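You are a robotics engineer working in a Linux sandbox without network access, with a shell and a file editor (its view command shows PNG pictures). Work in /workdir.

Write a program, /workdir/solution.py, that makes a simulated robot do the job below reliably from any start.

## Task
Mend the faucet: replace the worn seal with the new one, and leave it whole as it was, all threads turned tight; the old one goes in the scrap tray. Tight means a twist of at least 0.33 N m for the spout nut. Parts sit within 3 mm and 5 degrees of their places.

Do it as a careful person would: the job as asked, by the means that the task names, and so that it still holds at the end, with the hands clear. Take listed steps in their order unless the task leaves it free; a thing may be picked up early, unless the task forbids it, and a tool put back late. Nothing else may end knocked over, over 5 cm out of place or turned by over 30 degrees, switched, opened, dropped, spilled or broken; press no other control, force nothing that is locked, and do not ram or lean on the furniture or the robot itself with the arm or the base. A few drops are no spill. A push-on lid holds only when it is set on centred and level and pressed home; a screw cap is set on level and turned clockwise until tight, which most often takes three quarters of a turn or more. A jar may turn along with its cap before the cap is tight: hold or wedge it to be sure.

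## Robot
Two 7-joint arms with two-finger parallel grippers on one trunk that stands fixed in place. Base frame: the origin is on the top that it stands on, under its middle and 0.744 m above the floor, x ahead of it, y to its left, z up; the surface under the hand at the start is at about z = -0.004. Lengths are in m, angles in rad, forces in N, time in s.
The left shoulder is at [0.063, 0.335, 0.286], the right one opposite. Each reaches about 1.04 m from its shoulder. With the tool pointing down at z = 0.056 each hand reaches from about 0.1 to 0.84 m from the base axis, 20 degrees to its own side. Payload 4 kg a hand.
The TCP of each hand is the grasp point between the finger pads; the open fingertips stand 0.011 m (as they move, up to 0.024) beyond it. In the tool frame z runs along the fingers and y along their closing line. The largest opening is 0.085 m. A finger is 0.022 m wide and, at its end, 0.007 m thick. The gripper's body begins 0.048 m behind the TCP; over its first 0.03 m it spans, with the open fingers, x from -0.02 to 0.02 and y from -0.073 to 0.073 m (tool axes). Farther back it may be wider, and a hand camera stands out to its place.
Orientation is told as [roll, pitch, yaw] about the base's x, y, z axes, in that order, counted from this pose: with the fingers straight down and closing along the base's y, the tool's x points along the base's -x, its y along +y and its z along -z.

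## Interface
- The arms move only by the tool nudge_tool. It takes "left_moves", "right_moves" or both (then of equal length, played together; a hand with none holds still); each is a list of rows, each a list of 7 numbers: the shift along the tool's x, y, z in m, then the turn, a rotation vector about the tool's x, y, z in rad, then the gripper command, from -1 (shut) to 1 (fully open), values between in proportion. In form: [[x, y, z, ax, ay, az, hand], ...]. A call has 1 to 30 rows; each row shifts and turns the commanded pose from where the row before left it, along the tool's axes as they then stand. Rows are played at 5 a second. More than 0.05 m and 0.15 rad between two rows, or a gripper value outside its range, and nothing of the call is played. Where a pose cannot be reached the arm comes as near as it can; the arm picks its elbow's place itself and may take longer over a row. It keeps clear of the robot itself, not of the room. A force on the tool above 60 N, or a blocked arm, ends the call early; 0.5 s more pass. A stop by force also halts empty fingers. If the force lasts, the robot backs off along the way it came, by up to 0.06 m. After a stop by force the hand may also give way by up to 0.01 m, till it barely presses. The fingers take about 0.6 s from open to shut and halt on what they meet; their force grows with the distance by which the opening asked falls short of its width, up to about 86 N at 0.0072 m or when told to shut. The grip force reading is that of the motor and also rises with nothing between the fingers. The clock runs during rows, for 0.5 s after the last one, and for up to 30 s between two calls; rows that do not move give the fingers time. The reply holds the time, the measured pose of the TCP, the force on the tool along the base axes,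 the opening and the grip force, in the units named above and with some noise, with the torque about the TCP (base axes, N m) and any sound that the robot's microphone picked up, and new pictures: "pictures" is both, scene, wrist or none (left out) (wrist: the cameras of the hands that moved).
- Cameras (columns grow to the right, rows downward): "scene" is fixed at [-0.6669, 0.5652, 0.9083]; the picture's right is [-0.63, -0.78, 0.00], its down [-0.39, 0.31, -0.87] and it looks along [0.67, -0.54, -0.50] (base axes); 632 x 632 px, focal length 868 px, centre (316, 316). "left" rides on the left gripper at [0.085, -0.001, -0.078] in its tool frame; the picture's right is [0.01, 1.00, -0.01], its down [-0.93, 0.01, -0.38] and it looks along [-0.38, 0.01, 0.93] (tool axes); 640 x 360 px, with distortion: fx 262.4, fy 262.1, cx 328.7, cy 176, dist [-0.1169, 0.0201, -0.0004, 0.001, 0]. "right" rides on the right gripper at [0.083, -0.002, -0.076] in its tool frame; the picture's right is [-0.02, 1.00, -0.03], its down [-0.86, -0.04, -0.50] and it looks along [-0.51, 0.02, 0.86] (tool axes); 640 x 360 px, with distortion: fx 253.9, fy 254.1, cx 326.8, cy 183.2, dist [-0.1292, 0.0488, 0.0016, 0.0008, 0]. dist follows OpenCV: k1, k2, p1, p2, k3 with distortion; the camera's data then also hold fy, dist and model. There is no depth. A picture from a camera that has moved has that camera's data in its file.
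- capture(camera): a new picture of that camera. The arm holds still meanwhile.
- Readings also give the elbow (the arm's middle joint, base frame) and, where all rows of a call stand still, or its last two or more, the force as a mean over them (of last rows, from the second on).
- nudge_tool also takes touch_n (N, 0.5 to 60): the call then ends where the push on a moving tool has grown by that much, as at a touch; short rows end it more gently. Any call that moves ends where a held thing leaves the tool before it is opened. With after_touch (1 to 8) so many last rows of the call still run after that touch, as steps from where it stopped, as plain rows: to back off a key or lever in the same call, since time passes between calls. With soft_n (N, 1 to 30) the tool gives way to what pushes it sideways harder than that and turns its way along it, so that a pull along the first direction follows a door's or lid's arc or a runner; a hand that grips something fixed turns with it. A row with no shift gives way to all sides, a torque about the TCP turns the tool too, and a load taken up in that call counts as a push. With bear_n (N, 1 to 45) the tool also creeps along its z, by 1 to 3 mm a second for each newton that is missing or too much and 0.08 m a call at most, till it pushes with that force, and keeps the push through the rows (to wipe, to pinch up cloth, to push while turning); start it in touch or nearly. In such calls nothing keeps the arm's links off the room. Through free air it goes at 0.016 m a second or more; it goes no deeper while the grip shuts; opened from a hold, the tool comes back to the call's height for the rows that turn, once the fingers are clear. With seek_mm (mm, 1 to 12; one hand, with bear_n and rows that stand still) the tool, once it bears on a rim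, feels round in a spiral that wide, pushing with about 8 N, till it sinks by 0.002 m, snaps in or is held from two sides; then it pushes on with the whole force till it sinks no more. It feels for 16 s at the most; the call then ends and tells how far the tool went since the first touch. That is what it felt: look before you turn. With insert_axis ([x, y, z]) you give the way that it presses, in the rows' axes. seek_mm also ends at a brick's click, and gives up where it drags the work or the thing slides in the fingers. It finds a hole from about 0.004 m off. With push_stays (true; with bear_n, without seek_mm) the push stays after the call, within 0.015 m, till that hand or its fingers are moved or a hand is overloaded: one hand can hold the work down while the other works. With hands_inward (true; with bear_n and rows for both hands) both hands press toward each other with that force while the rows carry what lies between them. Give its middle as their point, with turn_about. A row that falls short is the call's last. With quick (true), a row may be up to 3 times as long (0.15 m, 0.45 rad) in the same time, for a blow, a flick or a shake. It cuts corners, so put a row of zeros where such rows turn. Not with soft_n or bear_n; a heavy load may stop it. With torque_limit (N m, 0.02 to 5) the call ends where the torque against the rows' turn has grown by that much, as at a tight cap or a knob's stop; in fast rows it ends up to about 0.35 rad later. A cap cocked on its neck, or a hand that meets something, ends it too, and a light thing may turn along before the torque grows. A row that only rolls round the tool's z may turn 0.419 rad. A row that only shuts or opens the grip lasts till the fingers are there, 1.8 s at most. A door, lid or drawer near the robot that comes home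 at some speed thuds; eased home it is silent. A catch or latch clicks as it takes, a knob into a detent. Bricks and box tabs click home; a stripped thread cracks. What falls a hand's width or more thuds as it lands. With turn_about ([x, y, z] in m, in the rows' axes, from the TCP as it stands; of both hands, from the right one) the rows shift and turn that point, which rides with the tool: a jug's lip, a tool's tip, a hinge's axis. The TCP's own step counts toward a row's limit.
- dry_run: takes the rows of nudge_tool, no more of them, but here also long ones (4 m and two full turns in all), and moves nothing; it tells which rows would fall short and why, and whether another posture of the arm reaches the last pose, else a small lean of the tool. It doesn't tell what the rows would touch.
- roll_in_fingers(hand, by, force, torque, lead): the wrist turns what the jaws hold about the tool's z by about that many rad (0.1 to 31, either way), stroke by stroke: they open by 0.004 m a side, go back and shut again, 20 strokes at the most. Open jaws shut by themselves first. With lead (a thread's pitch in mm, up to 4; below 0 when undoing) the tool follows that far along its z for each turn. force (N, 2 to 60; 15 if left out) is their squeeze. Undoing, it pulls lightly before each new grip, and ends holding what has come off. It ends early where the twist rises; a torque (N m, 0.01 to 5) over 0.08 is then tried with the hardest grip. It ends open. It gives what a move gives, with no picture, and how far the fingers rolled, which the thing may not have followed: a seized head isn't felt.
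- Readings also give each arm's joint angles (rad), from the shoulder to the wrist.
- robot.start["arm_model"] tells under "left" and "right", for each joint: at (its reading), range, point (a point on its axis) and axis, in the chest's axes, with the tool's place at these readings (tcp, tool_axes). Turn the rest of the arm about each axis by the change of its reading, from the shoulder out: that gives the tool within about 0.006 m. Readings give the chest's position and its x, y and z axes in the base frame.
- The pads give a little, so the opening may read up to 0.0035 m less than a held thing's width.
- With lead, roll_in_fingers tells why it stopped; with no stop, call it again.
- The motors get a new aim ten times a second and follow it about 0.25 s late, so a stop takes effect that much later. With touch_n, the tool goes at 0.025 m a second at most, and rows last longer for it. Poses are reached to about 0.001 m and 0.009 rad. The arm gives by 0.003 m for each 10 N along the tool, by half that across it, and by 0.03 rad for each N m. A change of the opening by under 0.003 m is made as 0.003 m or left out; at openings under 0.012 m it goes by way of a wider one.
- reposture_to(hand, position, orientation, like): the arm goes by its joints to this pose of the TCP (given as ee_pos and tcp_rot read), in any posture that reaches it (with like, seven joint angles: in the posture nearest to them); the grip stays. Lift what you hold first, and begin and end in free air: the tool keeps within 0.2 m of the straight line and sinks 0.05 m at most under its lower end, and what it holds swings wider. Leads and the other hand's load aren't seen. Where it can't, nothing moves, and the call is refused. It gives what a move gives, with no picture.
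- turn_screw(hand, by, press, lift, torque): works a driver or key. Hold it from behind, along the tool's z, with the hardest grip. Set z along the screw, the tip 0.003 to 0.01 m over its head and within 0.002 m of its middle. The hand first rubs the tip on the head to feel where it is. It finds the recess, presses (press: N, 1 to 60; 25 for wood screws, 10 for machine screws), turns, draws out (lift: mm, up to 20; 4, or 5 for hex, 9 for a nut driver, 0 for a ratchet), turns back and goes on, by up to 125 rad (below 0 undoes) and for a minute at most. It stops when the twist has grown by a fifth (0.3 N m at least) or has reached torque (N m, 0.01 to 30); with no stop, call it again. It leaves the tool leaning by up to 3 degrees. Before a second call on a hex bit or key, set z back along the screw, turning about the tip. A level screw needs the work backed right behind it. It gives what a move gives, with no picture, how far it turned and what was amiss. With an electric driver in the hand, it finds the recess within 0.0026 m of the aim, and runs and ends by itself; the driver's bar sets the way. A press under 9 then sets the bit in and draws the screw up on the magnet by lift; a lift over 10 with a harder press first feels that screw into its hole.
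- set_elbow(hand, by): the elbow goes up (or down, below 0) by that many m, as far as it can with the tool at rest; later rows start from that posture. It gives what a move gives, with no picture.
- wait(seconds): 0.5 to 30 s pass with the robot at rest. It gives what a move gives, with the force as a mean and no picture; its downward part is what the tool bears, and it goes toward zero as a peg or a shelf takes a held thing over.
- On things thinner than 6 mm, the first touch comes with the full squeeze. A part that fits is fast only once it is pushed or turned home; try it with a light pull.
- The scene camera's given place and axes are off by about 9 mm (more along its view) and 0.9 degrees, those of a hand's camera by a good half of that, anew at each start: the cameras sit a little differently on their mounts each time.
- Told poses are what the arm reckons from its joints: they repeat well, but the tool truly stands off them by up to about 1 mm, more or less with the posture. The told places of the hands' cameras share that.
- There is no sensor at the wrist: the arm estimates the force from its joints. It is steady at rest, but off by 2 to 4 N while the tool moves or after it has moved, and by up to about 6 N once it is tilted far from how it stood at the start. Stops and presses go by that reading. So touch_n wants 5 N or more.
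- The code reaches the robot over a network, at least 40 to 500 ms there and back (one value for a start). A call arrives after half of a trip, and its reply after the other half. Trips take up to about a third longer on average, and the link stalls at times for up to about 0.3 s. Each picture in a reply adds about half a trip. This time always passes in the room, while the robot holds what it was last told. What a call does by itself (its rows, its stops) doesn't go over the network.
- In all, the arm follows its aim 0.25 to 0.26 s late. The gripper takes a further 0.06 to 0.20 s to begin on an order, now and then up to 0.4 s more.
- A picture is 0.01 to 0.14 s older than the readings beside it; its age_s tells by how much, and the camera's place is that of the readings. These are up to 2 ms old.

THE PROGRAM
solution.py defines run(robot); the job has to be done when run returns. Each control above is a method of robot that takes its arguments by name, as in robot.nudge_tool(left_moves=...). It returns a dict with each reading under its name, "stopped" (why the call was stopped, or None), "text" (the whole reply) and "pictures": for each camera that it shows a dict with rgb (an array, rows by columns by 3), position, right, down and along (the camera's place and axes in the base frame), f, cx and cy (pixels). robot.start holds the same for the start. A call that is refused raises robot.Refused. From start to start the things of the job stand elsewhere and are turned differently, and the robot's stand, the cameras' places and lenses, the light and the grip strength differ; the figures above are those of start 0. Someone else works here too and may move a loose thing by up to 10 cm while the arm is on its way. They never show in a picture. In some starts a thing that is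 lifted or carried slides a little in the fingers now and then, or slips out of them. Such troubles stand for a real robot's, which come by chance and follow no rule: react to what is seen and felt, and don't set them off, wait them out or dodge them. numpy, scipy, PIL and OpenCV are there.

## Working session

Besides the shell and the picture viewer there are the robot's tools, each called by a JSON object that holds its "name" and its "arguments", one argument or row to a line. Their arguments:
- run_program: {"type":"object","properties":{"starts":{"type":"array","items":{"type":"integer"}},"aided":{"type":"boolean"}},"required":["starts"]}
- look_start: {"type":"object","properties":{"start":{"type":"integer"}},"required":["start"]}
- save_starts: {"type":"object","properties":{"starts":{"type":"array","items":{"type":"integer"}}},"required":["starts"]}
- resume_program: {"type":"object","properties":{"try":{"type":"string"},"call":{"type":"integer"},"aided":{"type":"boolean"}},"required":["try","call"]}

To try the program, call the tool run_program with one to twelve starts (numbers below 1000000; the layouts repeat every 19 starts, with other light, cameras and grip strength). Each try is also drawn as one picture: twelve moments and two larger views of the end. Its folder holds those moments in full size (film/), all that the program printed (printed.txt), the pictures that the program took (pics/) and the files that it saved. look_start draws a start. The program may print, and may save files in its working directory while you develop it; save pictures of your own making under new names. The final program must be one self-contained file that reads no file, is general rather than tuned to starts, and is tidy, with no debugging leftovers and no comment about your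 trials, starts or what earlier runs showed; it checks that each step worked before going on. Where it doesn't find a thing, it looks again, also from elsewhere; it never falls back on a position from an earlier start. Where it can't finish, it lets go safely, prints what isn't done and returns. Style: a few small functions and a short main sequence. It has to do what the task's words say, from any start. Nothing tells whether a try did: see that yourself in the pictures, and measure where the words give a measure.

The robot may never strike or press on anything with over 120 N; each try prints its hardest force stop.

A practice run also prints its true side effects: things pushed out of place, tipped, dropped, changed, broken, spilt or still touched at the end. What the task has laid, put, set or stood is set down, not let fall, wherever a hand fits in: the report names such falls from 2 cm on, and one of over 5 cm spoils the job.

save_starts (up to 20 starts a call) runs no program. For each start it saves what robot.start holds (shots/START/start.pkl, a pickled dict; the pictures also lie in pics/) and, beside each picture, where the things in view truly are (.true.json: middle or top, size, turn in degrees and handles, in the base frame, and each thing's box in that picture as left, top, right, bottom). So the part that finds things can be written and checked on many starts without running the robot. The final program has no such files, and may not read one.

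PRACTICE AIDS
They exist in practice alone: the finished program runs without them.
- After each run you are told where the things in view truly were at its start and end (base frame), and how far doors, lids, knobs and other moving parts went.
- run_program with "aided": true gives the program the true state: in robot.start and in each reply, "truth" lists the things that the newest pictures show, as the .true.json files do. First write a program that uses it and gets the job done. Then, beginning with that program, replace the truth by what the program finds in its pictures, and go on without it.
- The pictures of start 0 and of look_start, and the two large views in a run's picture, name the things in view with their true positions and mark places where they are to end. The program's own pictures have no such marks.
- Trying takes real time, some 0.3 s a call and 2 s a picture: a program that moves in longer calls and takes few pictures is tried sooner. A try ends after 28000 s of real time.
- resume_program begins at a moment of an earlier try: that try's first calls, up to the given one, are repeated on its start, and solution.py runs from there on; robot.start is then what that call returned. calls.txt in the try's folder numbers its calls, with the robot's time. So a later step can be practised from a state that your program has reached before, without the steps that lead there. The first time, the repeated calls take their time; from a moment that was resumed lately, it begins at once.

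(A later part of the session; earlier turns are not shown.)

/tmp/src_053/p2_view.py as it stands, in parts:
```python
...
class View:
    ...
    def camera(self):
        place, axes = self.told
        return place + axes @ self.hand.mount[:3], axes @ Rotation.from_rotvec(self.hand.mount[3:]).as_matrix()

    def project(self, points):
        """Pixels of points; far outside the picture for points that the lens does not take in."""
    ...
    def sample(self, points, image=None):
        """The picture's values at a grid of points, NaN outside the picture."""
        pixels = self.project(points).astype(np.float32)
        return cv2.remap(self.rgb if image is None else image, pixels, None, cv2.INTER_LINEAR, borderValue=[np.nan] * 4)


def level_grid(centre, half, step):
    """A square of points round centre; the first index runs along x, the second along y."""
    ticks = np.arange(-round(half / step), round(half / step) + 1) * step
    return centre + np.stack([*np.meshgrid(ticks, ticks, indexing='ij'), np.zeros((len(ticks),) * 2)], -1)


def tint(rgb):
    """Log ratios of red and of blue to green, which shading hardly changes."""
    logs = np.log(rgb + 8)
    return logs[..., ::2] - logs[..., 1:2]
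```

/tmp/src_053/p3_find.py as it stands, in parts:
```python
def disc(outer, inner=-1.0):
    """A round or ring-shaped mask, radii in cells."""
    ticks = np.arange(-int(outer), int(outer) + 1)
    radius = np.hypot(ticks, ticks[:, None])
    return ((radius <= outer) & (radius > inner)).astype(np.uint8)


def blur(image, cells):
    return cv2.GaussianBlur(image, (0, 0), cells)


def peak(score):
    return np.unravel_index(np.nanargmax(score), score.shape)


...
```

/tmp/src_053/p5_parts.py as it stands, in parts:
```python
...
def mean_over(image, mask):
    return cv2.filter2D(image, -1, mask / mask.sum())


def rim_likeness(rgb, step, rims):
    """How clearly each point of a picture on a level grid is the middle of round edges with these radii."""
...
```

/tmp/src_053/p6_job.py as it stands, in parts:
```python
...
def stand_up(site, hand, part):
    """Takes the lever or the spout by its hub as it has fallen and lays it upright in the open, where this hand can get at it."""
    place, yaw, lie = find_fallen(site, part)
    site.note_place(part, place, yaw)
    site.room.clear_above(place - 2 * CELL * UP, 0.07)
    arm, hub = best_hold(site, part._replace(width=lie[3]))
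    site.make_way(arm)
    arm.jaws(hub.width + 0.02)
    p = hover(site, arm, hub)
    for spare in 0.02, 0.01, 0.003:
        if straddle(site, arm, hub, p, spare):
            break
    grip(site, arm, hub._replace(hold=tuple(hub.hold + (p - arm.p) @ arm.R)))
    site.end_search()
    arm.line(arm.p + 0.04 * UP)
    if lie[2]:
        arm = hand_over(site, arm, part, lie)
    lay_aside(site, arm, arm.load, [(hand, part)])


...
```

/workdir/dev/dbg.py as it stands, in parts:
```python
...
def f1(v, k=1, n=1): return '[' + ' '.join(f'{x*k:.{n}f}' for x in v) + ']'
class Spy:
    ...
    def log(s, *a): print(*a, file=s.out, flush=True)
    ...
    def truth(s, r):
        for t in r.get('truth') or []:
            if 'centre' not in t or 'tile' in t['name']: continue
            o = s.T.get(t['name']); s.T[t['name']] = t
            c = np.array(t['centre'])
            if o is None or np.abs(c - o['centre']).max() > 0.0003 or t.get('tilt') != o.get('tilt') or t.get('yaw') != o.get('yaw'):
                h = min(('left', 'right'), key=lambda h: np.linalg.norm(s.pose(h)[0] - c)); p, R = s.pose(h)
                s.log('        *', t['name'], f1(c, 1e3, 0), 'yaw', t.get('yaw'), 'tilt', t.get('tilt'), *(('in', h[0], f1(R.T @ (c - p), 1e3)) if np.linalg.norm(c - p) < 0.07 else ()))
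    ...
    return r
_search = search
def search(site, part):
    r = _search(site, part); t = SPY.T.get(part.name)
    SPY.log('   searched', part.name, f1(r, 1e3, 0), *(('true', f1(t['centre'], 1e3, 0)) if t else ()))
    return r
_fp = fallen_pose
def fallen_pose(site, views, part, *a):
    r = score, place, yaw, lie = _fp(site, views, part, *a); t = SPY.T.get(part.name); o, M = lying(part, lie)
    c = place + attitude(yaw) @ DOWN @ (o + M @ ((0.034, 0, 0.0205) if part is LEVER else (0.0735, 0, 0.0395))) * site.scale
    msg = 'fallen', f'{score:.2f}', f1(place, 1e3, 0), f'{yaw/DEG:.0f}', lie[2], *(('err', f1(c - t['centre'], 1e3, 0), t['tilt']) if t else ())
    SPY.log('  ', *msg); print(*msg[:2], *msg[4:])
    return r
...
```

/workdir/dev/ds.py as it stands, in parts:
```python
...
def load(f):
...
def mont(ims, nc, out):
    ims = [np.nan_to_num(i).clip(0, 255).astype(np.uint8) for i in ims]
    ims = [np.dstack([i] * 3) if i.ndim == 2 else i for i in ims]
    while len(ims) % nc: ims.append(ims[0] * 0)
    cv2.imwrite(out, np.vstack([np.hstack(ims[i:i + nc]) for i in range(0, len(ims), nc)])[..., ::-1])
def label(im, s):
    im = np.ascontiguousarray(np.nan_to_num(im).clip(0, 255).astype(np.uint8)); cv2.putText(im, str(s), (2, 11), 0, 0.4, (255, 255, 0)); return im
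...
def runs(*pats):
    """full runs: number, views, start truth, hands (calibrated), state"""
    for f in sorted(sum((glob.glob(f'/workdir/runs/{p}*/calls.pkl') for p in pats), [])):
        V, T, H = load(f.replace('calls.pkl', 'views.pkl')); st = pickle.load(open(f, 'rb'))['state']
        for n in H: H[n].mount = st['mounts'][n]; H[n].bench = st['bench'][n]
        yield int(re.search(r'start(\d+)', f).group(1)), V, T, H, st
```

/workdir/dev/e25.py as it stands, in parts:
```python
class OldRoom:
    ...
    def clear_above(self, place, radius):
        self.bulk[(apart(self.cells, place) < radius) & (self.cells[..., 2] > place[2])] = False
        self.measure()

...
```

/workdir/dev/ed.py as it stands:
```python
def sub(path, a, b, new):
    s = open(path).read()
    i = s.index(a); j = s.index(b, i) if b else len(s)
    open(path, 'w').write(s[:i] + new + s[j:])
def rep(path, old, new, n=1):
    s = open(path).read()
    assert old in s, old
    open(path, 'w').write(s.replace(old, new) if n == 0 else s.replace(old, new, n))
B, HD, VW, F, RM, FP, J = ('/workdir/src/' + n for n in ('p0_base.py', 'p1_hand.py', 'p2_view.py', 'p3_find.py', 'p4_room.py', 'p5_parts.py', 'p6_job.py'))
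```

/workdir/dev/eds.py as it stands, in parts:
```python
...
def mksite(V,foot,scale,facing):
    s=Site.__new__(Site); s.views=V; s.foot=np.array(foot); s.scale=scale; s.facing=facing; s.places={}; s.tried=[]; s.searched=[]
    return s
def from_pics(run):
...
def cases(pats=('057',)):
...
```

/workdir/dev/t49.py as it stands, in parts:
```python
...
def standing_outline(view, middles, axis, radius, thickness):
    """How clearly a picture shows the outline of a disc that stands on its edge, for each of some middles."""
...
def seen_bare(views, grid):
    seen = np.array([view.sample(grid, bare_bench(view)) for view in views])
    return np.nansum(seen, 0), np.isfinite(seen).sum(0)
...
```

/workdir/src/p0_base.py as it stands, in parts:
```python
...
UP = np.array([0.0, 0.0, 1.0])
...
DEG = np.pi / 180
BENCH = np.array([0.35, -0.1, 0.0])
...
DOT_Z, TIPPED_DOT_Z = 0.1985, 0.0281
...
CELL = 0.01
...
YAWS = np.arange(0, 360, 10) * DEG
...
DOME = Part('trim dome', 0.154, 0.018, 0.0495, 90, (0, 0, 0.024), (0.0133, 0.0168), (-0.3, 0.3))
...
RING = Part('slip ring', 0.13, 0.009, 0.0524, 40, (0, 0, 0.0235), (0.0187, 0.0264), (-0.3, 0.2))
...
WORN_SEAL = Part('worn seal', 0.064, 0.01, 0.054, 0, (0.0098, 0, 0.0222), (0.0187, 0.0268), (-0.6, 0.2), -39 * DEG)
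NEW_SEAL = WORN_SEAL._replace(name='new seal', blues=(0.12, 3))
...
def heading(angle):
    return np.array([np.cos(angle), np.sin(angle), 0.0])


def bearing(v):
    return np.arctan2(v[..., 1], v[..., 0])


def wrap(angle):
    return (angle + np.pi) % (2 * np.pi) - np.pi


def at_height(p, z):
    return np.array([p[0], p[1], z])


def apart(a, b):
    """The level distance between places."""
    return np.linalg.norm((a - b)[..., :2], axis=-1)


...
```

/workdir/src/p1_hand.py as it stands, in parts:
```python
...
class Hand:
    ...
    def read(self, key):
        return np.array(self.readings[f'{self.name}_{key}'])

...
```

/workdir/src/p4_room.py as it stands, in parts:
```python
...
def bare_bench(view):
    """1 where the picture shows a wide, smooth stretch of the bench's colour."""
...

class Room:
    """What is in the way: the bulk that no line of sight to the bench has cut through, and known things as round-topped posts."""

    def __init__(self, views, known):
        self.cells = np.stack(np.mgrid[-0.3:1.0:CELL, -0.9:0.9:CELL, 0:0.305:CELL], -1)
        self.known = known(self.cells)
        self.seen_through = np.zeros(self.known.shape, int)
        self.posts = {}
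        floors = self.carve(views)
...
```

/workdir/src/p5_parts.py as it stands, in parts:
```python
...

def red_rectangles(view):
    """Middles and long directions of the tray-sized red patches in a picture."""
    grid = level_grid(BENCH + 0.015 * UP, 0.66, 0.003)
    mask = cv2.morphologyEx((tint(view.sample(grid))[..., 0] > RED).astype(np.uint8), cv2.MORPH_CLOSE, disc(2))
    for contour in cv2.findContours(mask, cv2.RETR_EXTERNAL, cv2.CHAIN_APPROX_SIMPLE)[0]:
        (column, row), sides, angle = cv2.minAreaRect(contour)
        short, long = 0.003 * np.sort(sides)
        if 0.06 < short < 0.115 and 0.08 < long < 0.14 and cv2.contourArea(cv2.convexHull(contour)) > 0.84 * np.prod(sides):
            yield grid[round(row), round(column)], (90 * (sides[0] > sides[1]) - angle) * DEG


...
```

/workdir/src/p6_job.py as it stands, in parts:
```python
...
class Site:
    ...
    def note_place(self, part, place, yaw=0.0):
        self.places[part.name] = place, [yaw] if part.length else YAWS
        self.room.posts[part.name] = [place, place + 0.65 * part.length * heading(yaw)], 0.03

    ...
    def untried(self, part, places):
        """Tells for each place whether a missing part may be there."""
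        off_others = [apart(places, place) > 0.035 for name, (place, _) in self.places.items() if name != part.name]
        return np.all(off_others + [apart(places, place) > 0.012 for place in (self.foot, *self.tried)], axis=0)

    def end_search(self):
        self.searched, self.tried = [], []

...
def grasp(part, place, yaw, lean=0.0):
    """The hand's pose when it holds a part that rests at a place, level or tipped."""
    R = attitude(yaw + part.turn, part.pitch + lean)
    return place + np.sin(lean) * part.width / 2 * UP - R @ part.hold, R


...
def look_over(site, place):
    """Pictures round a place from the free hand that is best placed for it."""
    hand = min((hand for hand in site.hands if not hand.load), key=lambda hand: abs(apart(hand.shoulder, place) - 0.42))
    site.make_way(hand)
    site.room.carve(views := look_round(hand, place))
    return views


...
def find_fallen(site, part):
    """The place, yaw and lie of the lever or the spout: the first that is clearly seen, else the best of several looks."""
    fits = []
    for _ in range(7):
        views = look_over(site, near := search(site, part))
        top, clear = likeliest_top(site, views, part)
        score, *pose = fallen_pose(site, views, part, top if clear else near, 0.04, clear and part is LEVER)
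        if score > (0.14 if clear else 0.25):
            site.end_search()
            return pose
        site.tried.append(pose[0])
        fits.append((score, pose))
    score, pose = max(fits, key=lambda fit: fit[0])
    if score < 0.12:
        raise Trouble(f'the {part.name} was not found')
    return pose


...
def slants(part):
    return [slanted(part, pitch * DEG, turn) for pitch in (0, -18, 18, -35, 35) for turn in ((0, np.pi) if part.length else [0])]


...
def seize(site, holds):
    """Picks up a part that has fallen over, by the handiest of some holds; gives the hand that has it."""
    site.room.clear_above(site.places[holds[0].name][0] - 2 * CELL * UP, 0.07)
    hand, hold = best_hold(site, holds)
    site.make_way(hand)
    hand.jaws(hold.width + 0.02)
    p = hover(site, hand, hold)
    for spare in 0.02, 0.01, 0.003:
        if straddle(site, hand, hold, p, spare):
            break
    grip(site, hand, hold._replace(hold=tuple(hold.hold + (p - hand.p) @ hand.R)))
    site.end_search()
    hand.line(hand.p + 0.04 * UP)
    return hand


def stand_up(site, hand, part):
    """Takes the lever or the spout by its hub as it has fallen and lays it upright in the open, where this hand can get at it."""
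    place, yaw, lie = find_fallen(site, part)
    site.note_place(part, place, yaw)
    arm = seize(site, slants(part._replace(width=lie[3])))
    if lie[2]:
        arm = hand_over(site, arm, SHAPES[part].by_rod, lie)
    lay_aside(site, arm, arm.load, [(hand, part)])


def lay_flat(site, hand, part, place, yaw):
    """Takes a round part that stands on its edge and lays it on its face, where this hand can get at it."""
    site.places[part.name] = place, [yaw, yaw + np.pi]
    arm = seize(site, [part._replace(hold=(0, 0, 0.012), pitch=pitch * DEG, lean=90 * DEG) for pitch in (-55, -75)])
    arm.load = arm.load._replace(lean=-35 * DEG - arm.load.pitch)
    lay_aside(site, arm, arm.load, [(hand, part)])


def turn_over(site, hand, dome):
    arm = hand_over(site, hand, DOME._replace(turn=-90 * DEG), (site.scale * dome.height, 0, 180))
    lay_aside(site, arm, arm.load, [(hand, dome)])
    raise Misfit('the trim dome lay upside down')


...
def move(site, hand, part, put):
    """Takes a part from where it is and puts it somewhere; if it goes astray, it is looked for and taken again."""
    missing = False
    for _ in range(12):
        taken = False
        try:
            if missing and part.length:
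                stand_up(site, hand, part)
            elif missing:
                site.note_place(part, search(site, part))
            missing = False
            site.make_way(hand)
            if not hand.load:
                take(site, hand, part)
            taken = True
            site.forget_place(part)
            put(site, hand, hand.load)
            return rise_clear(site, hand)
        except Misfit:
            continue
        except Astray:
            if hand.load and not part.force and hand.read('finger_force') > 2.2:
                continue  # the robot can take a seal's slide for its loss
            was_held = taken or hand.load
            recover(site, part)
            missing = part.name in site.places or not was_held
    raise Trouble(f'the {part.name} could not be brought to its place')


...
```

View /workdir/v/a.png

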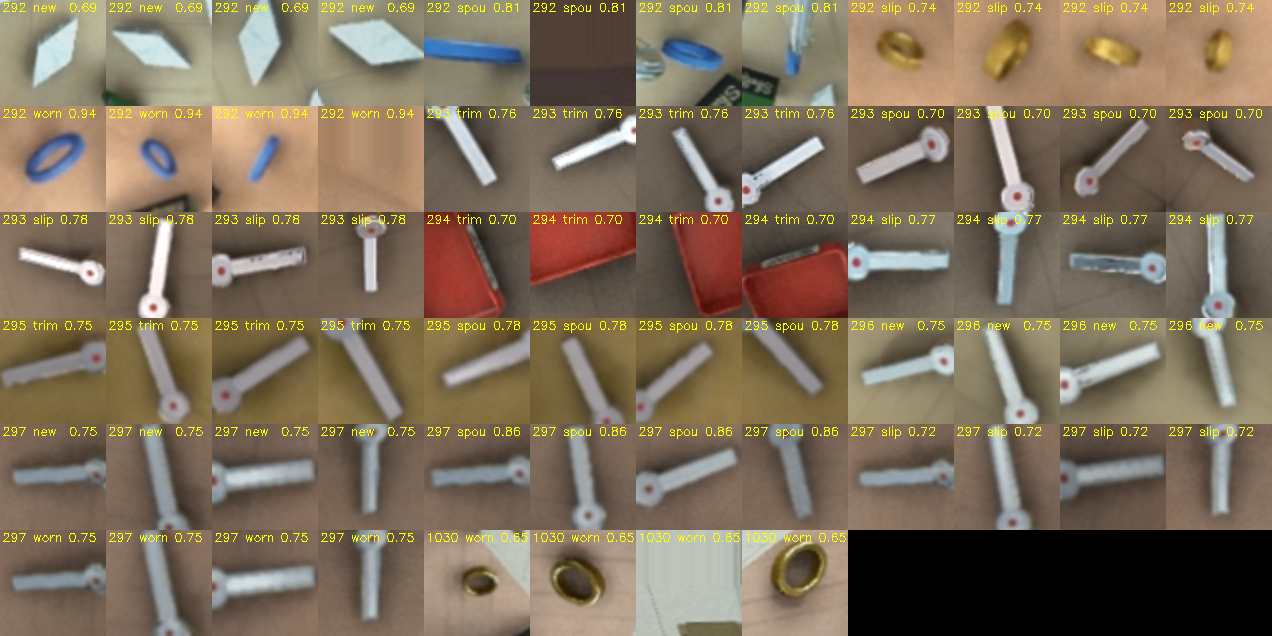

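```bash
cd /workdir && cat > dev/t51.py <<'P'
__name__='x'; exec(open('/workdir/dev/t49.py').read())
import itertools
def prep(site, views, part, c):
    radius = site.scale * part.width / 2
    grid = level_grid(at_height(BENCH, site.foot[2]), 0.66, 0.002)
    top = grid + (2 * radius - 0.004) * UP
    if not hasattr(site,'old'):
        a, n = seen_bare(site.views, top); site.old = (2*a / (n + 1)).clip(0,1)
        a, n = seen_bare(site.views, grid); site.old0 = (2*a / (n + 1)).clip(0,1)
    a, n = seen_bare(views, top)
    others=[p for k,(p,_) in site.places.items() if k!=part.name]
    t=getattr(views[-1],'truth',{}).get('faucet lever')
    if t: h=site.places['faucet lever'][0]; others.append(h+0.052*heading(bearing(np.array(t['centre'])-h)))
    else: others+=[np.array([*p,0]) for p in ([(.411,.095),(.111,.121),(.361,.17),(.37,-.49),(.49,.16)] if part is WORN_SEAL else [(.331,-.161),(.54,.151),(.125,.18),(.176,.19),(.178,-.04)])]
    new = blur((site.old+site.old0)/2 * (n - 3 * a).clip(0, 3)/3, 1) * np.all([apart(grid,p)>0.02 for p in others],0)
    order = np.argsort(new, None)[-3000:]; return grid.reshape(-1, 3)[order], new.ravel()[order], radius
variants=[((-0.0025,0.0025,0.006),1.5,0.25,0.009),((-0.0025,0.0025,0.006),1.0,0.15,0.013),((-0.002,0.002,0.006),0.7,0.15,0.011),((-0.003,0.002,0.006),1.0,0.1,0.016),((-0.003,0.003,0.007),2,0.12,0.013)]
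R=[]
for n,site,part,far,near,c,yaw in cases():
    if n==292 and part is not DOME: continue
    if part in (NEW_SEAL,RING) and n%2: continue
    spots,new,radius=prep(site,far,part,c); o=[]; r=[]
    for REACH,K,CAP,th in variants:
        S = np.array([[standing_outline(v, spots + radius * UP, heading(y), radius, site.scale * (th if part is DOME else part.height)) for v in far] for y in YAWS[:18]])
        S = np.sort(np.nan_to_num(S, nan=0.3), 1)[:, -3:].mean(1)*new**0.25
        d=apart(spots,c); i,j=peak(S*(d<0.03)); f=(S*(d>0.06)).max()
        o.append(f'{S[i,j]:.2f}/{f:.2f} d{d[j]*1e3:2.0f} y{wrap(2*(YAWS[i]-yaw))/2/DEG:3.0f}'); r.append((S[i,j],f))
    R.append(r); print(n,part.name[:4],*o,sep=' | ',flush=True)
R=np.array(R); print(R.mean(0),R.std(0),(R[...,0]>R[...,1]).sum(0),len(R))
P
timeout 570 python3 dev/t51.py
```

```text
290 | trim | 0.55/0.49 d 5 y 10 | 0.74/0.61 d 4 y -0 | 0.69/0.67 d 3 y -0 | 0.80/0.65 d 4 y -0 | 0.69/0.48 d 4 y -0
290 | new  | 0.92/0.55 d 2 y -0 | 0.98/0.71 d 2 y -0 | 0.97/0.67 d 1 y -0 | 0.99/0.77 d 2 y -0 | 0.96/0.64 d 1 y -0
290 | spou | 0.74/0.61 d 1 y  0 | 0.89/0.77 d 1 y  0 | 0.87/0.74 d 1 y  0 | 0.88/0.83 d 1 y  0 | 0.77/0.67 d 2 y  0
290 | slip | 0.98/0.62 d 3 y  0 | 1.00/0.74 d 1 y  0 | 1.00/0.73 d 1 y  0 | 0.99/0.75 d 1 y  0 | 1.00/0.62 d 1 y  0
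290 | worn | 0.81/0.63 d 3 y -0 | 0.93/0.78 d 3 y -0 | 0.90/0.75 d 3 y -0 | 0.92/0.87 d 3 y -0 | 0.86/0.75 d 3 y -0
291 | trim | 0.76/0.65 d 2 y -0 | 0.86/0.73 d 2 y -0 | 0.84/0.70 d 2 y -0 | 0.88/0.75 d 2 y -0 | 0.87/0.64 d 2 y -0
291 | spou | 0.82/0.73 d 2 y -0 | 0.97/0.94 d 0 y -0 | 0.94/0.91 d 0 y -0 | 0.99/0.94 d 2 y -0 | 0.96/0.76 d 2 y -0
291 | worn | 0.69/0.75 d 0 y  0 | 0.85/0.92 d 0 y  0 | 0.81/0.90 d 0 y  0 | 0.92/0.95 d 0 y  0 | 0.79/0.80 d 0 y  0
292 | trim | 0.70/0.57 d 4 y -0 | 0.81/0.70 d13 y -0 | 0.79/0.65 d13 y -0 | 0.80/0.70 d14 y -0 | 0.70/0.57 d14 y -0
293 | trim | 0.63/0.67 d 4 y -0 | 0.81/0.79 d 6 y -0 | 0.81/0.78 d 4 y -0 | 0.82/0.81 d 4 y-10 | 0.74/0.76 d 4 y -0
293 | spou | 0.85/0.67 d 2 y -0 | 0.99/0.82 d 2 y -0 | 0.96/0.78 d 2 y -0 | 0.99/0.88 d 2 y -0 | 0.90/0.71 d 2 y -0
293 | worn | 0.80/0.73 d 2 y -0 | 0.90/0.86 d 2 y -0 | 0.89/0.82 d 2 y -0 | 0.91/0.92 d 2 y -0 | 0.85/0.82 d 2 y -0
294 | trim | 0.73/0.57 d 6 y 10 | 0.83/0.73 d 6 y 10 | 0.83/0.69 d 6 y 10 | 0.85/0.74 d 6 y 10 | 0.76/0.63 d 7 y 10
294 | new  | 1.00/0.57 d 1 y -0 | 1.00/0.74 d 3 y -0 | 1.00/0.71 d 3 y -0 | 1.00/0.76 d 3 y -0 | 1.00/0.60 d 3 y -0
294 | spou | 0.97/0.66 d 1 y -0 | 1.00/0.79 d 1 y -0 | 1.00/0.75 d 1 y -0 | 1.00/0.81 d 1 y -0 | 1.00/0.71 d 1 y -0
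294 | slip | 0.93/0.66 d 2 y -0 | 0.94/0.78 d 2 y -0 | 0.93/0.76 d 2 y -0 | 0.94/0.80 d 2 y -0 | 0.94/0.69 d 3 y -0
294 | worn | 0.64/0.63 d 2 y  0 | 0.66/0.75 d 2 y  0 | 0.66/0.72 d 2 y  0 | 0.69/0.80 d15 y-60 | 0.66/0.71 d 2 y  0
295 | trim | 0.61/0.64 d 8 y  0 | 0.85/0.83 d 5 y  0 | 0.84/0.77 d 5 y  0 | 0.85/0.82 d 5 y  0 | 0.79/0.77 d 5 y  0
295 | spou | 0.80/0.71 d 2 y  0 | 0.91/0.80 d 2 y  0 | 0.91/0.79 d 2 y  0 | 0.91/0.87 d 2 y  0 | 0.81/0.74 d 2 y  0
296 | new  | 1.00/0.69 d 1 y  0 | 1.00/0.77 d 3 y  0 | 1.00/0.75 d 3 y  0 | 1.00/0.79 d 3 y  0 | 1.00/0.71 d 3 y  0
296 | spou | 0.86/0.59 d 0 y -0 | 0.95/0.77 d 0 y -0 | 0.94/0.74 d 0 y -0 | 0.97/0.79 d 3 y -0 | 0.90/0.66 d 0 y -0
296 | slip | 0.94/0.76 d 0 y -0 | 0.98/0.91 d 0 y -0 | 0.97/0.89 d 0 y -0 | 0.99/0.92 d 0 y -0 | 0.97/0.81 d 0 y -0
297 | spou | 0.86/0.74 d 3 y -0 | 0.96/0.82 d 3 y -0 | 0.96/0.81 d 3 y -0 | 0.96/0.83 d 3 y -0 | 0.87/0.76 d 3 y -0
297 | worn | 0.38/0.67 d26 y 60 | 0.48/0.86 d29 y 70 | 0.46/0.81 d29 y 70 | 0.54/0.89 d29 y 70 | 0.46/0.72 d29 y 70
1030 | worn | 0.76/0.65 d 1 ynan | 0.84/0.81 d 1 ynan | 0.83/0.80 d 1 ynan | 0.86/0.85 d 1 ynan | 0.81/0.70 d 1 ynan
[[0.788 0.648]
 [0.885 0.789]
 [0.872 0.764]
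 [0.898 0.819]
 [0.842 0.698]] [[0.15  0.067]
 [0.119 0.072]
 [0.124 0.068]
 [0.108 0.074]
 [0.128 0.078]] [21 22 22 21 21] 25
```

```bash
cd /workdir && python3 - <<'P'
s=open('dev/t51.py').read()
a=s.index('variants=')
s=s[:a]+'''
def oddness(view, cap):
    around = cv2.medianBlur(view.rgb.astype(np.uint8), 61)
    return (np.linalg.norm(np.log((blur(view.rgb, 0.6) + 20) / (around + np.float32(20))), axis=-1) / cap).clip(0, 1)
def outl(view, middles, axis, radius, thickness, mode):
    turns = np.arange(0, 360, 22.5)[:, None] * DEG
    spokes = np.cos(turns) * np.cross(axis, UP) + np.sin(turns) * UP
    sights = middles[:, None] - view.camera()[0]
    out = np.cross(np.cross(axis, spokes), sights) * (sights @ axis + 1e-9)[..., None]
    out /= np.linalg.norm(out, axis=-1, keepdims=True)
    outline = middles[:, None] + radius * spokes + np.sign(out @ axis)[..., None] * thickness / 2 * axis
    if mode==0:
        inner, outer, beyond = (view.sample(outline + reach * out, view.light) for reach in (-0.003,0.003,0.007))
        step = ((np.linalg.norm(inner - outer, axis=-1) - 1.5 * np.linalg.norm(outer - beyond, axis=-1))/0.15).clip(0,1)
    else:
        inner, outer = (view.sample(outline + reach * out, view.odd[mode]) for reach in (-0.003,0.003))
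        step=(inner-outer).clip(0) if mode<3 else ((inner-1.5*outer)*6).clip(0,1)
    return np.sqrt(step.reshape(len(step),2,-1).min(1)).mean(1)
R=[]
for n,site,part,far,near,c,yaw in cases():
    if n==292 and part is not DOME: continue
    if part in (NEW_SEAL,RING) and n%2: continue
    spots,new,radius=prep(site,far,part,c); o=[]; r=[]
    for v in far: v.light=np.log(blur(v.rgb, 0.6) + 20); v.odd=[0,oddness(v,0.3),oddness(v,0.6),oddness(v,1.0)]
    top=np.sort(np.nan_to_num([v.sample((spots+(2*radius-0.003)*UP)[None],v.odd[1])[0] for v in far],nan=0.7),0)[:2].mean(0)
    for mode in 0,2,3:
        S = np.array([[outl(v, spots + radius * UP, heading(y), radius, site.scale * min(0.014, part.height),mode) for v in far] for y in YAWS[:18]])
        S = np.sort(np.nan_to_num(S, nan=0.3), 1)[:, -3:].mean(1)*new**0.25
        for S in (S,S*(2*top).clip(0,1)**0.5)[mode==2:]:
            d=apart(spots,c); i,j=peak(S*(d<0.03)); f=(S*(d>0.06)).max()
            o.append(f'{S[i,j]:.2f}/{f:.2f} d{d[j]*1e3:2.0f} y{wrap(2*(YAWS[i]-yaw))/2/DEG:3.0f}'); r.append((S[i,j],f))
    R.append(r); print(n,part.name[:4],*o,sep=' | ',flush=True)
R=np.array(R); print(R.mean(0).T,R.std(0).T,(R[...,0]>R[...,1]).sum(0),len(R))
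'''
open('dev/t52.py','w').write(s)
P
timeout 570 python3 dev/t52.py
```

```text
290 | trim | 0.52/0.40 d 4 y -0 | 0.52/0.39 d 4 y -0 | 0.41/0.37 d 1 y-10 | 0.51/0.42 d 9 y 20 | 0.51/0.42 d 9 y 20
290 | new  | 0.96/0.56 d 2 y -0 | 0.96/0.56 d 2 y -0 | 0.72/0.47 d 2 y -0 | 0.95/0.56 d 1 y -0 | 0.95/0.56 d 1 y -0
290 | spou | 0.64/0.57 d 4 y  0 | 0.64/0.57 d 4 y  0 | 0.53/0.49 d 3 y  0 | 0.68/0.57 d 3 y  0 | 0.68/0.57 d 3 y  0
290 | slip | 1.00/0.50 d 1 y  0 | 1.00/0.47 d 1 y  0 | 0.83/0.32 d 1 y  0 | 1.00/0.38 d 3 y  0 | 1.00/0.35 d 3 y  0
290 | worn | 0.75/0.67 d 1 y -0 | 0.75/0.67 d 1 y -0 | 0.52/0.40 d 6 y 10 | 0.61/0.62 d 5 y-10 | 0.61/0.62 d 5 y-10
291 | trim | 0.82/0.54 d 2 y -0 | 0.82/0.54 d 2 y -0 | 0.33/0.36 d10 y 20 | 0.34/0.42 d 9 y -0 | 0.34/0.42 d 9 y -0
291 | spou | 0.91/0.72 d 0 y -0 | 0.91/0.72 d 0 y -0 | 0.39/0.52 d 4 y -0 | 0.39/0.68 d 4 y 20 | 0.39/0.68 d 4 y 20
291 | worn | 0.74/0.80 d 0 y  0 | 0.74/0.80 d 0 y  0 | 0.34/0.45 d 7 y 10 | 0.37/0.63 d11 y 20 | 0.37/0.63 d11 y 20
292 | trim | 0.61/0.50 d15 y 10 | 0.61/0.50 d15 y 10 | 0.40/0.33 d 8 y -0 | 0.38/0.35 d10 y -0 | 0.38/0.35 d10 y -0
293 | trim | 0.65/0.65 d 4 y -0 | 0.65/0.65 d 4 y -0 | 0.29/0.35 d 4 y-60 | 0.27/0.46 d 6 y-50 | 0.27/0.46 d 6 y-50
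293 | spou | 0.87/0.60 d 2 y -0 | 0.87/0.60 d 2 y -0 | 0.60/0.46 d 4 y -0 | 0.79/0.55 d 2 y -0 | 0.79/0.55 d 2 y -0
293 | worn | 0.74/0.77 d 2 y -0 | 0.74/0.77 d 2 y -0 | 0.51/0.49 d 4 y -0 | 0.67/0.75 d 4 y -0 | 0.67/0.75 d 4 y -0
294 | trim | 0.60/0.51 d 6 y-10 | 0.60/0.51 d 6 y-10 | 0.39/0.31 d 6 y 10 | 0.37/0.44 d 6 y 10 | 0.37/0.44 d 6 y 10
294 | new  | 1.00/0.48 d 3 y -0 | 1.00/0.48 d 3 y -0 | 0.79/0.34 d 1 y -0 | 1.00/0.47 d 3 y -0 | 1.00/0.47 d 3 y -0
294 | spou | 1.00/0.55 d 3 y -0 | 1.00/0.55 d 3 y -0 | 0.63/0.33 d 1 y-10 | 0.77/0.36 d 1 y-10 | 0.77/0.36 d 1 y-10
294 | slip | 0.88/0.64 d 3 y -0 | 0.88/0.64 d 3 y -0 | 0.70/0.38 d 2 y -0 | 0.83/0.50 d 2 y -0 | 0.83/0.50 d 2 y -0
294 | worn | 0.57/0.55 d 4 y  0 | 0.54/0.55 d 2 y 10 | 0.43/0.40 d 4 y 10 | 0.50/0.51 d 4 y 10 | 0.50/0.51 d 4 y 10
295 | trim | 0.65/0.63 d 4 y  0 | 0.65/0.63 d 4 y  0 | 0.36/0.37 d 2 y 10 | 0.31/0.49 d 7 y  0 | 0.31/0.49 d 7 y  0
295 | spou | 0.82/0.62 d 2 y  0 | 0.82/0.62 d 2 y  0 | 0.50/0.44 d 4 y  0 | 0.79/0.57 d 4 y  0 | 0.79/0.57 d 4 y  0
296 | new  | 1.00/0.60 d 3 y  0 | 1.00/0.60 d 3 y  0 | 0.79/0.37 d 1 y  0 | 1.00/0.49 d 1 y  0 | 1.00/0.49 d 1 y  0
296 | spou | 0.91/0.55 d 0 y -0 | 0.91/0.55 d 0 y -0 | 0.60/0.38 d 0 y 10 | 0.85/0.47 d 2 y -0 | 0.85/0.47 d 2 y -0
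296 | slip | 0.96/0.74 d 2 y -0 | 0.96/0.74 d 2 y -0 | 0.45/0.54 d 4 y -0 | 0.59/0.75 d 4 y -0 | 0.59/0.75 d 4 y -0
297 | spou | 0.86/0.66 d 2 y -0 | 0.86/0.66 d 2 y -0 | 0.54/0.39 d 2 y -0 | 0.77/0.51 d 4 y -0 | 0.77/0.49 d 4 y -0
297 | worn | 0.35/0.74 d28 y 60 | 0.35/0.74 d28 y 60 | 0.29/0.47 d28 y 10 | 0.32/0.66 d29 y 10 | 0.32/0.66 d29 y 10
1030 | worn | 0.77/0.59 d 1 ynan | 0.73/0.59 d 1 ynan | 0.44/0.45 d 3 ynan | 0.62/0.59 d 3 ynan | 0.62/0.59 d 3 ynan
[[0.783 0.78  0.512 0.628 0.628]
 [0.605 0.604 0.408 0.528 0.526]] [[0.172 0.173 0.156 0.236 0.236]
 [0.097 0.098 0.065 0.108 0.11 ]] [21 20 17 14 14] 25
```

```bash
cd /workdir && python3 - <<'P'
s=open('dev/t52.py').read()
a=s.index('R=[]\nfor n,site')
s=s[:a]+'''
ims=[]
for n,site,part,far,near,c,yaw in cases():
    if n==292 and part is not DOME: continue
    spots,new,radius=prep(site,far,part,c)
    for v in far: v.light=np.log(blur(v.rgb, 0.6) + 20)
    S = np.array([[outl(v, spots + radius * UP, heading(y), radius, site.scale * min(0.014, part.height),0) for v in far] for y in YAWS[:18]])
    S = np.sort(np.nan_to_num(S, nan=0.3), 1)[:, -3:].mean(1)*new**0.25
    i,j=peak(S*(apart(spots,c)>0.06)); p=spots[j]
    if S[i,j]>0.58:
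      k=min(site.places,key=lambda k:apart(site.places[k][0],p))
      for v in far[::2]:
        u=v.project(p+0.025*UP)
        ims.append(label(cv2.resize(cv2.getRectSubPix(v.rgb.astype(np.uint8),(70,70),tuple(map(float,u.clip(0,639)))),None,fx=2,fy=2,interpolation=cv2.INTER_CUBIC),f'{n} {S[i,j]:.2f} {k[:4]} {apart(site.places[k][0],p)*1e3:.0f}'))
mont(ims,8,'/workdir/v/a.png')
'''
open('dev/t53.py','w').write(s)
P
timeout 570 python3 dev/t53.py
```

```text
Traceback (most recent call last):
  File "/workdir/dev/t53.py", line 45, in <module>
    k=min(site.places,key=lambda k:apart(site.places[k][0],p))
ValueError: min() iterable argument is empty
```

View /workdir/v/a.png

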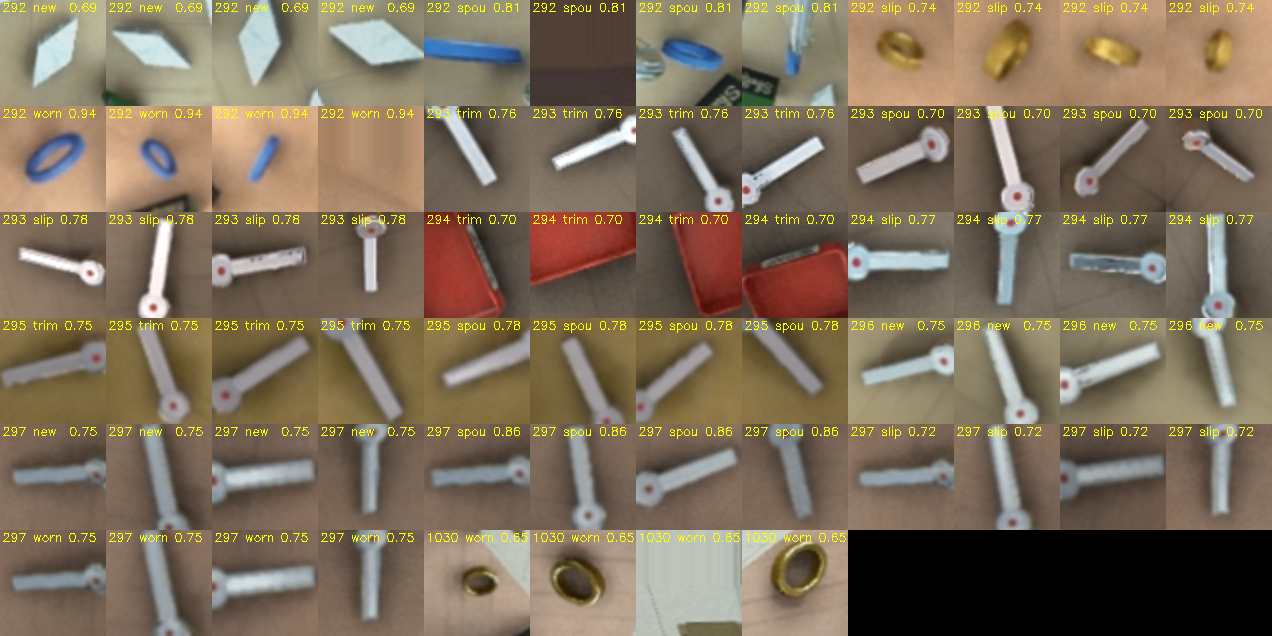

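```bash
cd /workdir && sed -i 's/if S\[i,j\]>0.58:/if S[i,j]>0.58 and site.places:/' dev/t53.py && timeout 570 python3 dev/t53.py
```

```text
(no output)
```

View /workdir/v/a.png

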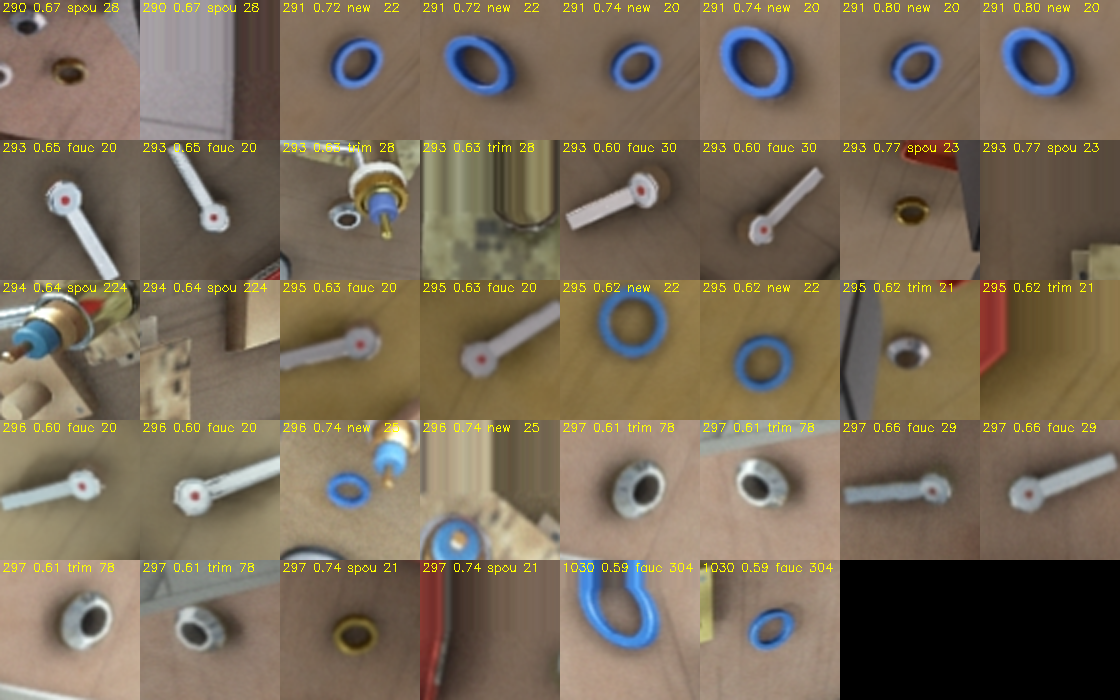

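```bash
cd /workdir && python3 - <<'P'
exec(open('/workdir/dev/ed.py').read())
rep(FP, '''def red_rectangles(view):''', '''def edge_on_likeness(view, middles, axis, radius, thickness):
    """How clearly a picture shows the opposite sides of a disc that stands on its edge, for each of some middles."""
    turns = np.arange(0, 360, 22.5)[:, None] * DEG
    spokes, sights = np.cos(turns) * np.cross(axis, UP) + np.sin(turns) * UP, middles[:, None] - view.camera()[0]
    out = np.cross(np.cross(axis, spokes), sights) * np.copysign(1, sights @ axis)[..., None]
    out /= np.linalg.norm(out, axis=-1, keepdims=True)
    outline = middles[:, None] + radius * spokes + np.sign(out @ axis)[..., None] * thickness / 2 * axis
    light = np.log(blur(view.rgb, 0.6) + 20)
    inner, outer, beyond = (view.sample(outline + reach * out, light) for reach in (-0.003, 0.003, 0.007))
    steps = np.linalg.norm(inner - outer, axis=-1) - 1.5 * np.linalg.norm(outer - beyond, axis=-1)
    return np.sqrt((steps / 0.15).clip(0, 1).reshape(len(middles), 2, -1).min(1)).mean(1)


def red_rectangles(view):''')
rep(RM, '''class Room:''', '''def bare_behind(views, grid):
    """For each picture, 1 where it shows the bare bench behind the points of a grid."""
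    return np.array([view.sample(grid, bare_bench(view)) for view in views])


class Room:''')
rep(J, '''[place, place + 0.65 * part.length * heading(yaw)], 0.03''', '''np.linspace(place, place + 0.65 * part.length * heading(yaw), 3), 0.03''')
sub(J, '''        off_others = [apart''', '''
    def end_search''', '''        off_others = [apart(places, top) > 0.03 for name in self.places if name != part.name for top in self.room.posts[name][0]]
        off_tried = [np.linalg.norm(places - place, axis=-1) > 0.012 for place in self.tried]
        return np.all([apart(places, self.foot) > 0.012, *off_others, *off_tried], axis=0)
''')
rep(J, "place + np.sin(lean) * part.width / 2 * UP", "place + abs(np.sin(lean)) * part.width / 2 * UP")
sub(J, 'def search(site, part):', '''        top, clear = likeliest_top(site, views, part)
        score, *pose''', '''def standing_pose(site, views, part, centre):
    """How well the pictures show a round part on its edge where nothing stood at first, and its middle and yaw."""
    radius, thickness = site.scale * part.width / 2, site.scale * min(part.height, 0.014)
    grid = level_grid(at_height(centre, site.foot[2] + radius), 0.3, 0.002)
    top, foot = grid + 0.85 * radius * UP, grid - radius * UP
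    was_bare = sum(np.nansum(bare_behind(site.views, level), 0).clip(0, 6) for level in (top, foot)) / 12
    covered = np.nansum(1 - 3 * bare_behind(views, top), 0).clip(0, 3) / 3
    new = np.ravel(blur(was_bare * covered, 1) * site.untried(part, grid))
    newest = np.argsort(new)[-3000:]
    middles = grid.reshape(-1, 3)[newest]
    seen = [[edge_on_likeness(view, middles, heading(yaw), radius, thickness) for view in views] for yaw in YAWS[:18]]
    scores = np.sort(np.nan_to_num(seen, nan=0.3), 1)[:, 1:].mean(1) * new[newest] ** 0.25
    yaw, middle = peak(scores)
    return scores.max(), middles[middle], YAWS[yaw]


def search(site, part):
    """Pictures of where a missing part may be, farther afield each time, and the place that they are taken round."""
    lost_at, count = (site.searched or site.places.get(part.name, [site.foot]))[0], len(site.searched)
    site.searched.append(centre := lost_at + 0.14 * np.sqrt(count % 7) * heading(2.4 * count))
    return look_over(site, centre), centre


def find_fallen(site, part):
    """The place, yaw and lie of the lever or the spout: the first that is clearly seen, else the best of several looks."""
    fits = []
    for _ in range(7):
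        views, centre = search(site, part)
        top, clear = likeliest_top(site, views, part)
        views = look_over(site, near := top if clear else fallen_pose(site, views, part, centre, 0.45)[1])
''')
rep(J, '''    site.room.clear_above(site.places[holds[0].name][0] - 2 * CELL * UP, 0.07)
''', '')
rep(J, '''    arm = seize(site, slants(''', '''    site.room.clear_above(place - 2 * CELL * UP, 0.07)
    arm = seize(site, slants(''')
sub(J, 'def lay_flat(', 'def turn_over', '''def lay_flat(site, hand, part, middle, yaw):
    """Takes a round part that stands on its edge and lays it on its face, where this hand can get at it."""
    site.tried.append(middle)
    site.places[part.name] = at_height(middle, site.foot[2]), [yaw, yaw + np.pi]
    holds = [part._replace(hold=(0, 0, 0.012), pitch=pitch * DEG, lean=-np.sign(pitch) * 90 * DEG) for pitch in (-55, 55, -75, 75)]
    arm = seize(site, holds)
    arm.load = arm.load._replace(lean=np.sign(arm.load.pitch) * 35 * DEG - arm.load.pitch)
    move(site, arm, part, partial(lay_aside, later=[(hand, part)]))


def retrieve(site, hand, part):
    """Looks for a round part and notes its likeliest place. The longer it stays missing, the likelier it stands on its edge."""
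    views, centre = search(site, part)
    place, clear = likeliest_top(site, views, part)
    site.note_place(part, place)
    score, *pose = standing_pose(site, views, part, centre)
    if score > max(0.9 - 0.12 * len(site.searched), 0.5) + 0.3 * clear:
        lay_flat(site, hand, part, *pose)


''')
rep(J, '''            if missing and part.length:
                stand_up(site, hand, part)
            elif missing:
                site.note_place(part, search(site, part))
''', '''            if missing:
                (stand_up if part.length else retrieve)(site, hand, part)
''')
rep(J, "if hand.load and not part.force and hand.read", "if hand.load and not (missing or part.force) and hand.read")
D='/workdir/dev/dbg.py'
sub(D, '_search = search', '_fp = fallen_pose', '''_lt = likeliest_top
def likeliest_top(site, views, part):
    r = _lt(site, views, part); t = SPY.T.get(part.name)
    SPY.log('   searched', part.name, f1(r[0], 1e3, 0), r[1], *(('true', f1(t['centre'], 1e3, 0), t['tilt']) if t else ()))
    return r
_sp = standing_pose
def standing_pose(site, views, part, c):
    r = _sp(site, views, part, c)
    SPY.log('   standing', f'{r[0]:.2f}', f1(r[1], 1e3, 0), f'{r[2]/DEG:.0f}')
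    return r
_lf = lay_flat
def lay_flat(site, hand, part, middle, yaw):
    t = SPY.T.get(part.name)
    print(f'[{SPY.n}] lay_flat', part.name, len(site.searched), *(('err', f1(middle - t['centre'], 1e3, 0), t['tilt']) if t else ()))
    _lf(site, hand, part, middle, yaw)
''')
P
cat > dev/t54.py <<'P'
exec(open('/workdir/dev/eds.py').read())
def sc(site,v,c):
    grid=level_grid(at_height(c,site.foot[2]+site.scale*0.018),0.05,0.0005); rgb=v.sample(grid); m=apart(grid,c)<0.016; o=[]
    for rims in (0.0133,0.0168),(0.0133,0.0247):
        s=rim_likeness(rgb,0.0005,site.scale*np.array(rims))*m; b=peak(s); o.append(s[b])
    o.append(mean_over(np.nan_to_num(tint(rgb)[...,1]),disc(48,27))[b])
    o+= [rim_likeness(rgb,0.0005,[site.scale*r])[b] for r in (0.0133,0.0168,0.0247)]
    return o
up=[]
for n,V,T,H,st in runs('049','053','055','057'):
    site=mksite([],st['foot'],st['scale'],0)
    for v in V:
        if ':dome' in v.tag and ('pick_up' in v.tag or 'edge_trial/look:' in v.tag or 'look_again' in v.tag):
            t=v.truth['trim dome']; o=sc(site,v,np.array(t['centre']))
            if t['tilt']>100: print(n,v.raw['n'],np.round(o,2))
            else: up.append(o)
V,S,dot,f=from_pics('056_start1026'); site=mksite(S,at_height(dot,-.004),(dot[2]+.004)/DOT_Z,f)
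c,clear=likeliest_top(site,[V[f'{k}_left'] for k in(117,119,123,125)],DOME); print(c,clear)
for k in 130,133: print(1026,np.round(sc(site,V[f'{k}_left'],c),2))
up=np.array(up); print(len(up)); print(np.percentile(up,[0,10,50,90,100],axis=0)); print(np.sort(up[:,1]/up[:,0]).round(2))
P
timeout 570 python3 dev/t54.py
```

```text
292 140 [0.28 0.76 0.05 0.97 0.01 0.59]
292 147 [0.27 0.56 0.   0.83 0.   0.37]
292 151 [ 0.39  0.78 -0.03  0.94  0.04  0.65]
292 156 [0.26 0.58 0.   0.85 0.   0.4 ]
292 160 [ 0.39  0.79 -0.03  0.96  0.03  0.66]
[ 0.476  0.284 -0.004] False
1026 [ 0.31  0.94 -0.    1.07  0.    0.84]
1026 [ 0.29  0.88 -0.    1.    0.    0.78]
56
[[ 0.452  0.155 -0.17   0.205  0.094  0.049]
 [ 0.57   0.255 -0.133  0.311  0.243  0.153]
 [ 0.689  0.486 -0.065  0.819  0.431  0.297]
 [ 0.795  0.587  0.008  0.952  0.594  0.381]
 [ 0.907  0.637  0.049  1.072  0.688  0.404]]
[0.28 0.32 0.34 0.34 0.36 0.37 0.39 0.39 0.4  0.41 0.44 0.45 0.5  0.54 0.55 0.63 0.64 0.64 0.66 0.67 0.67 0.67 0.67 0.68 0.7  0.71 0.71 0.71 0.71 0.72 0.73 0.74 0.74 0.74 0.74 0.74 0.75 0.75 0.75
 0.76 0.77 0.78 0.78 0.78 0.79 0.79 0.79 0.8  0.81 0.82 0.84 0.85 0.85 0.86 0.89 0.89]
```

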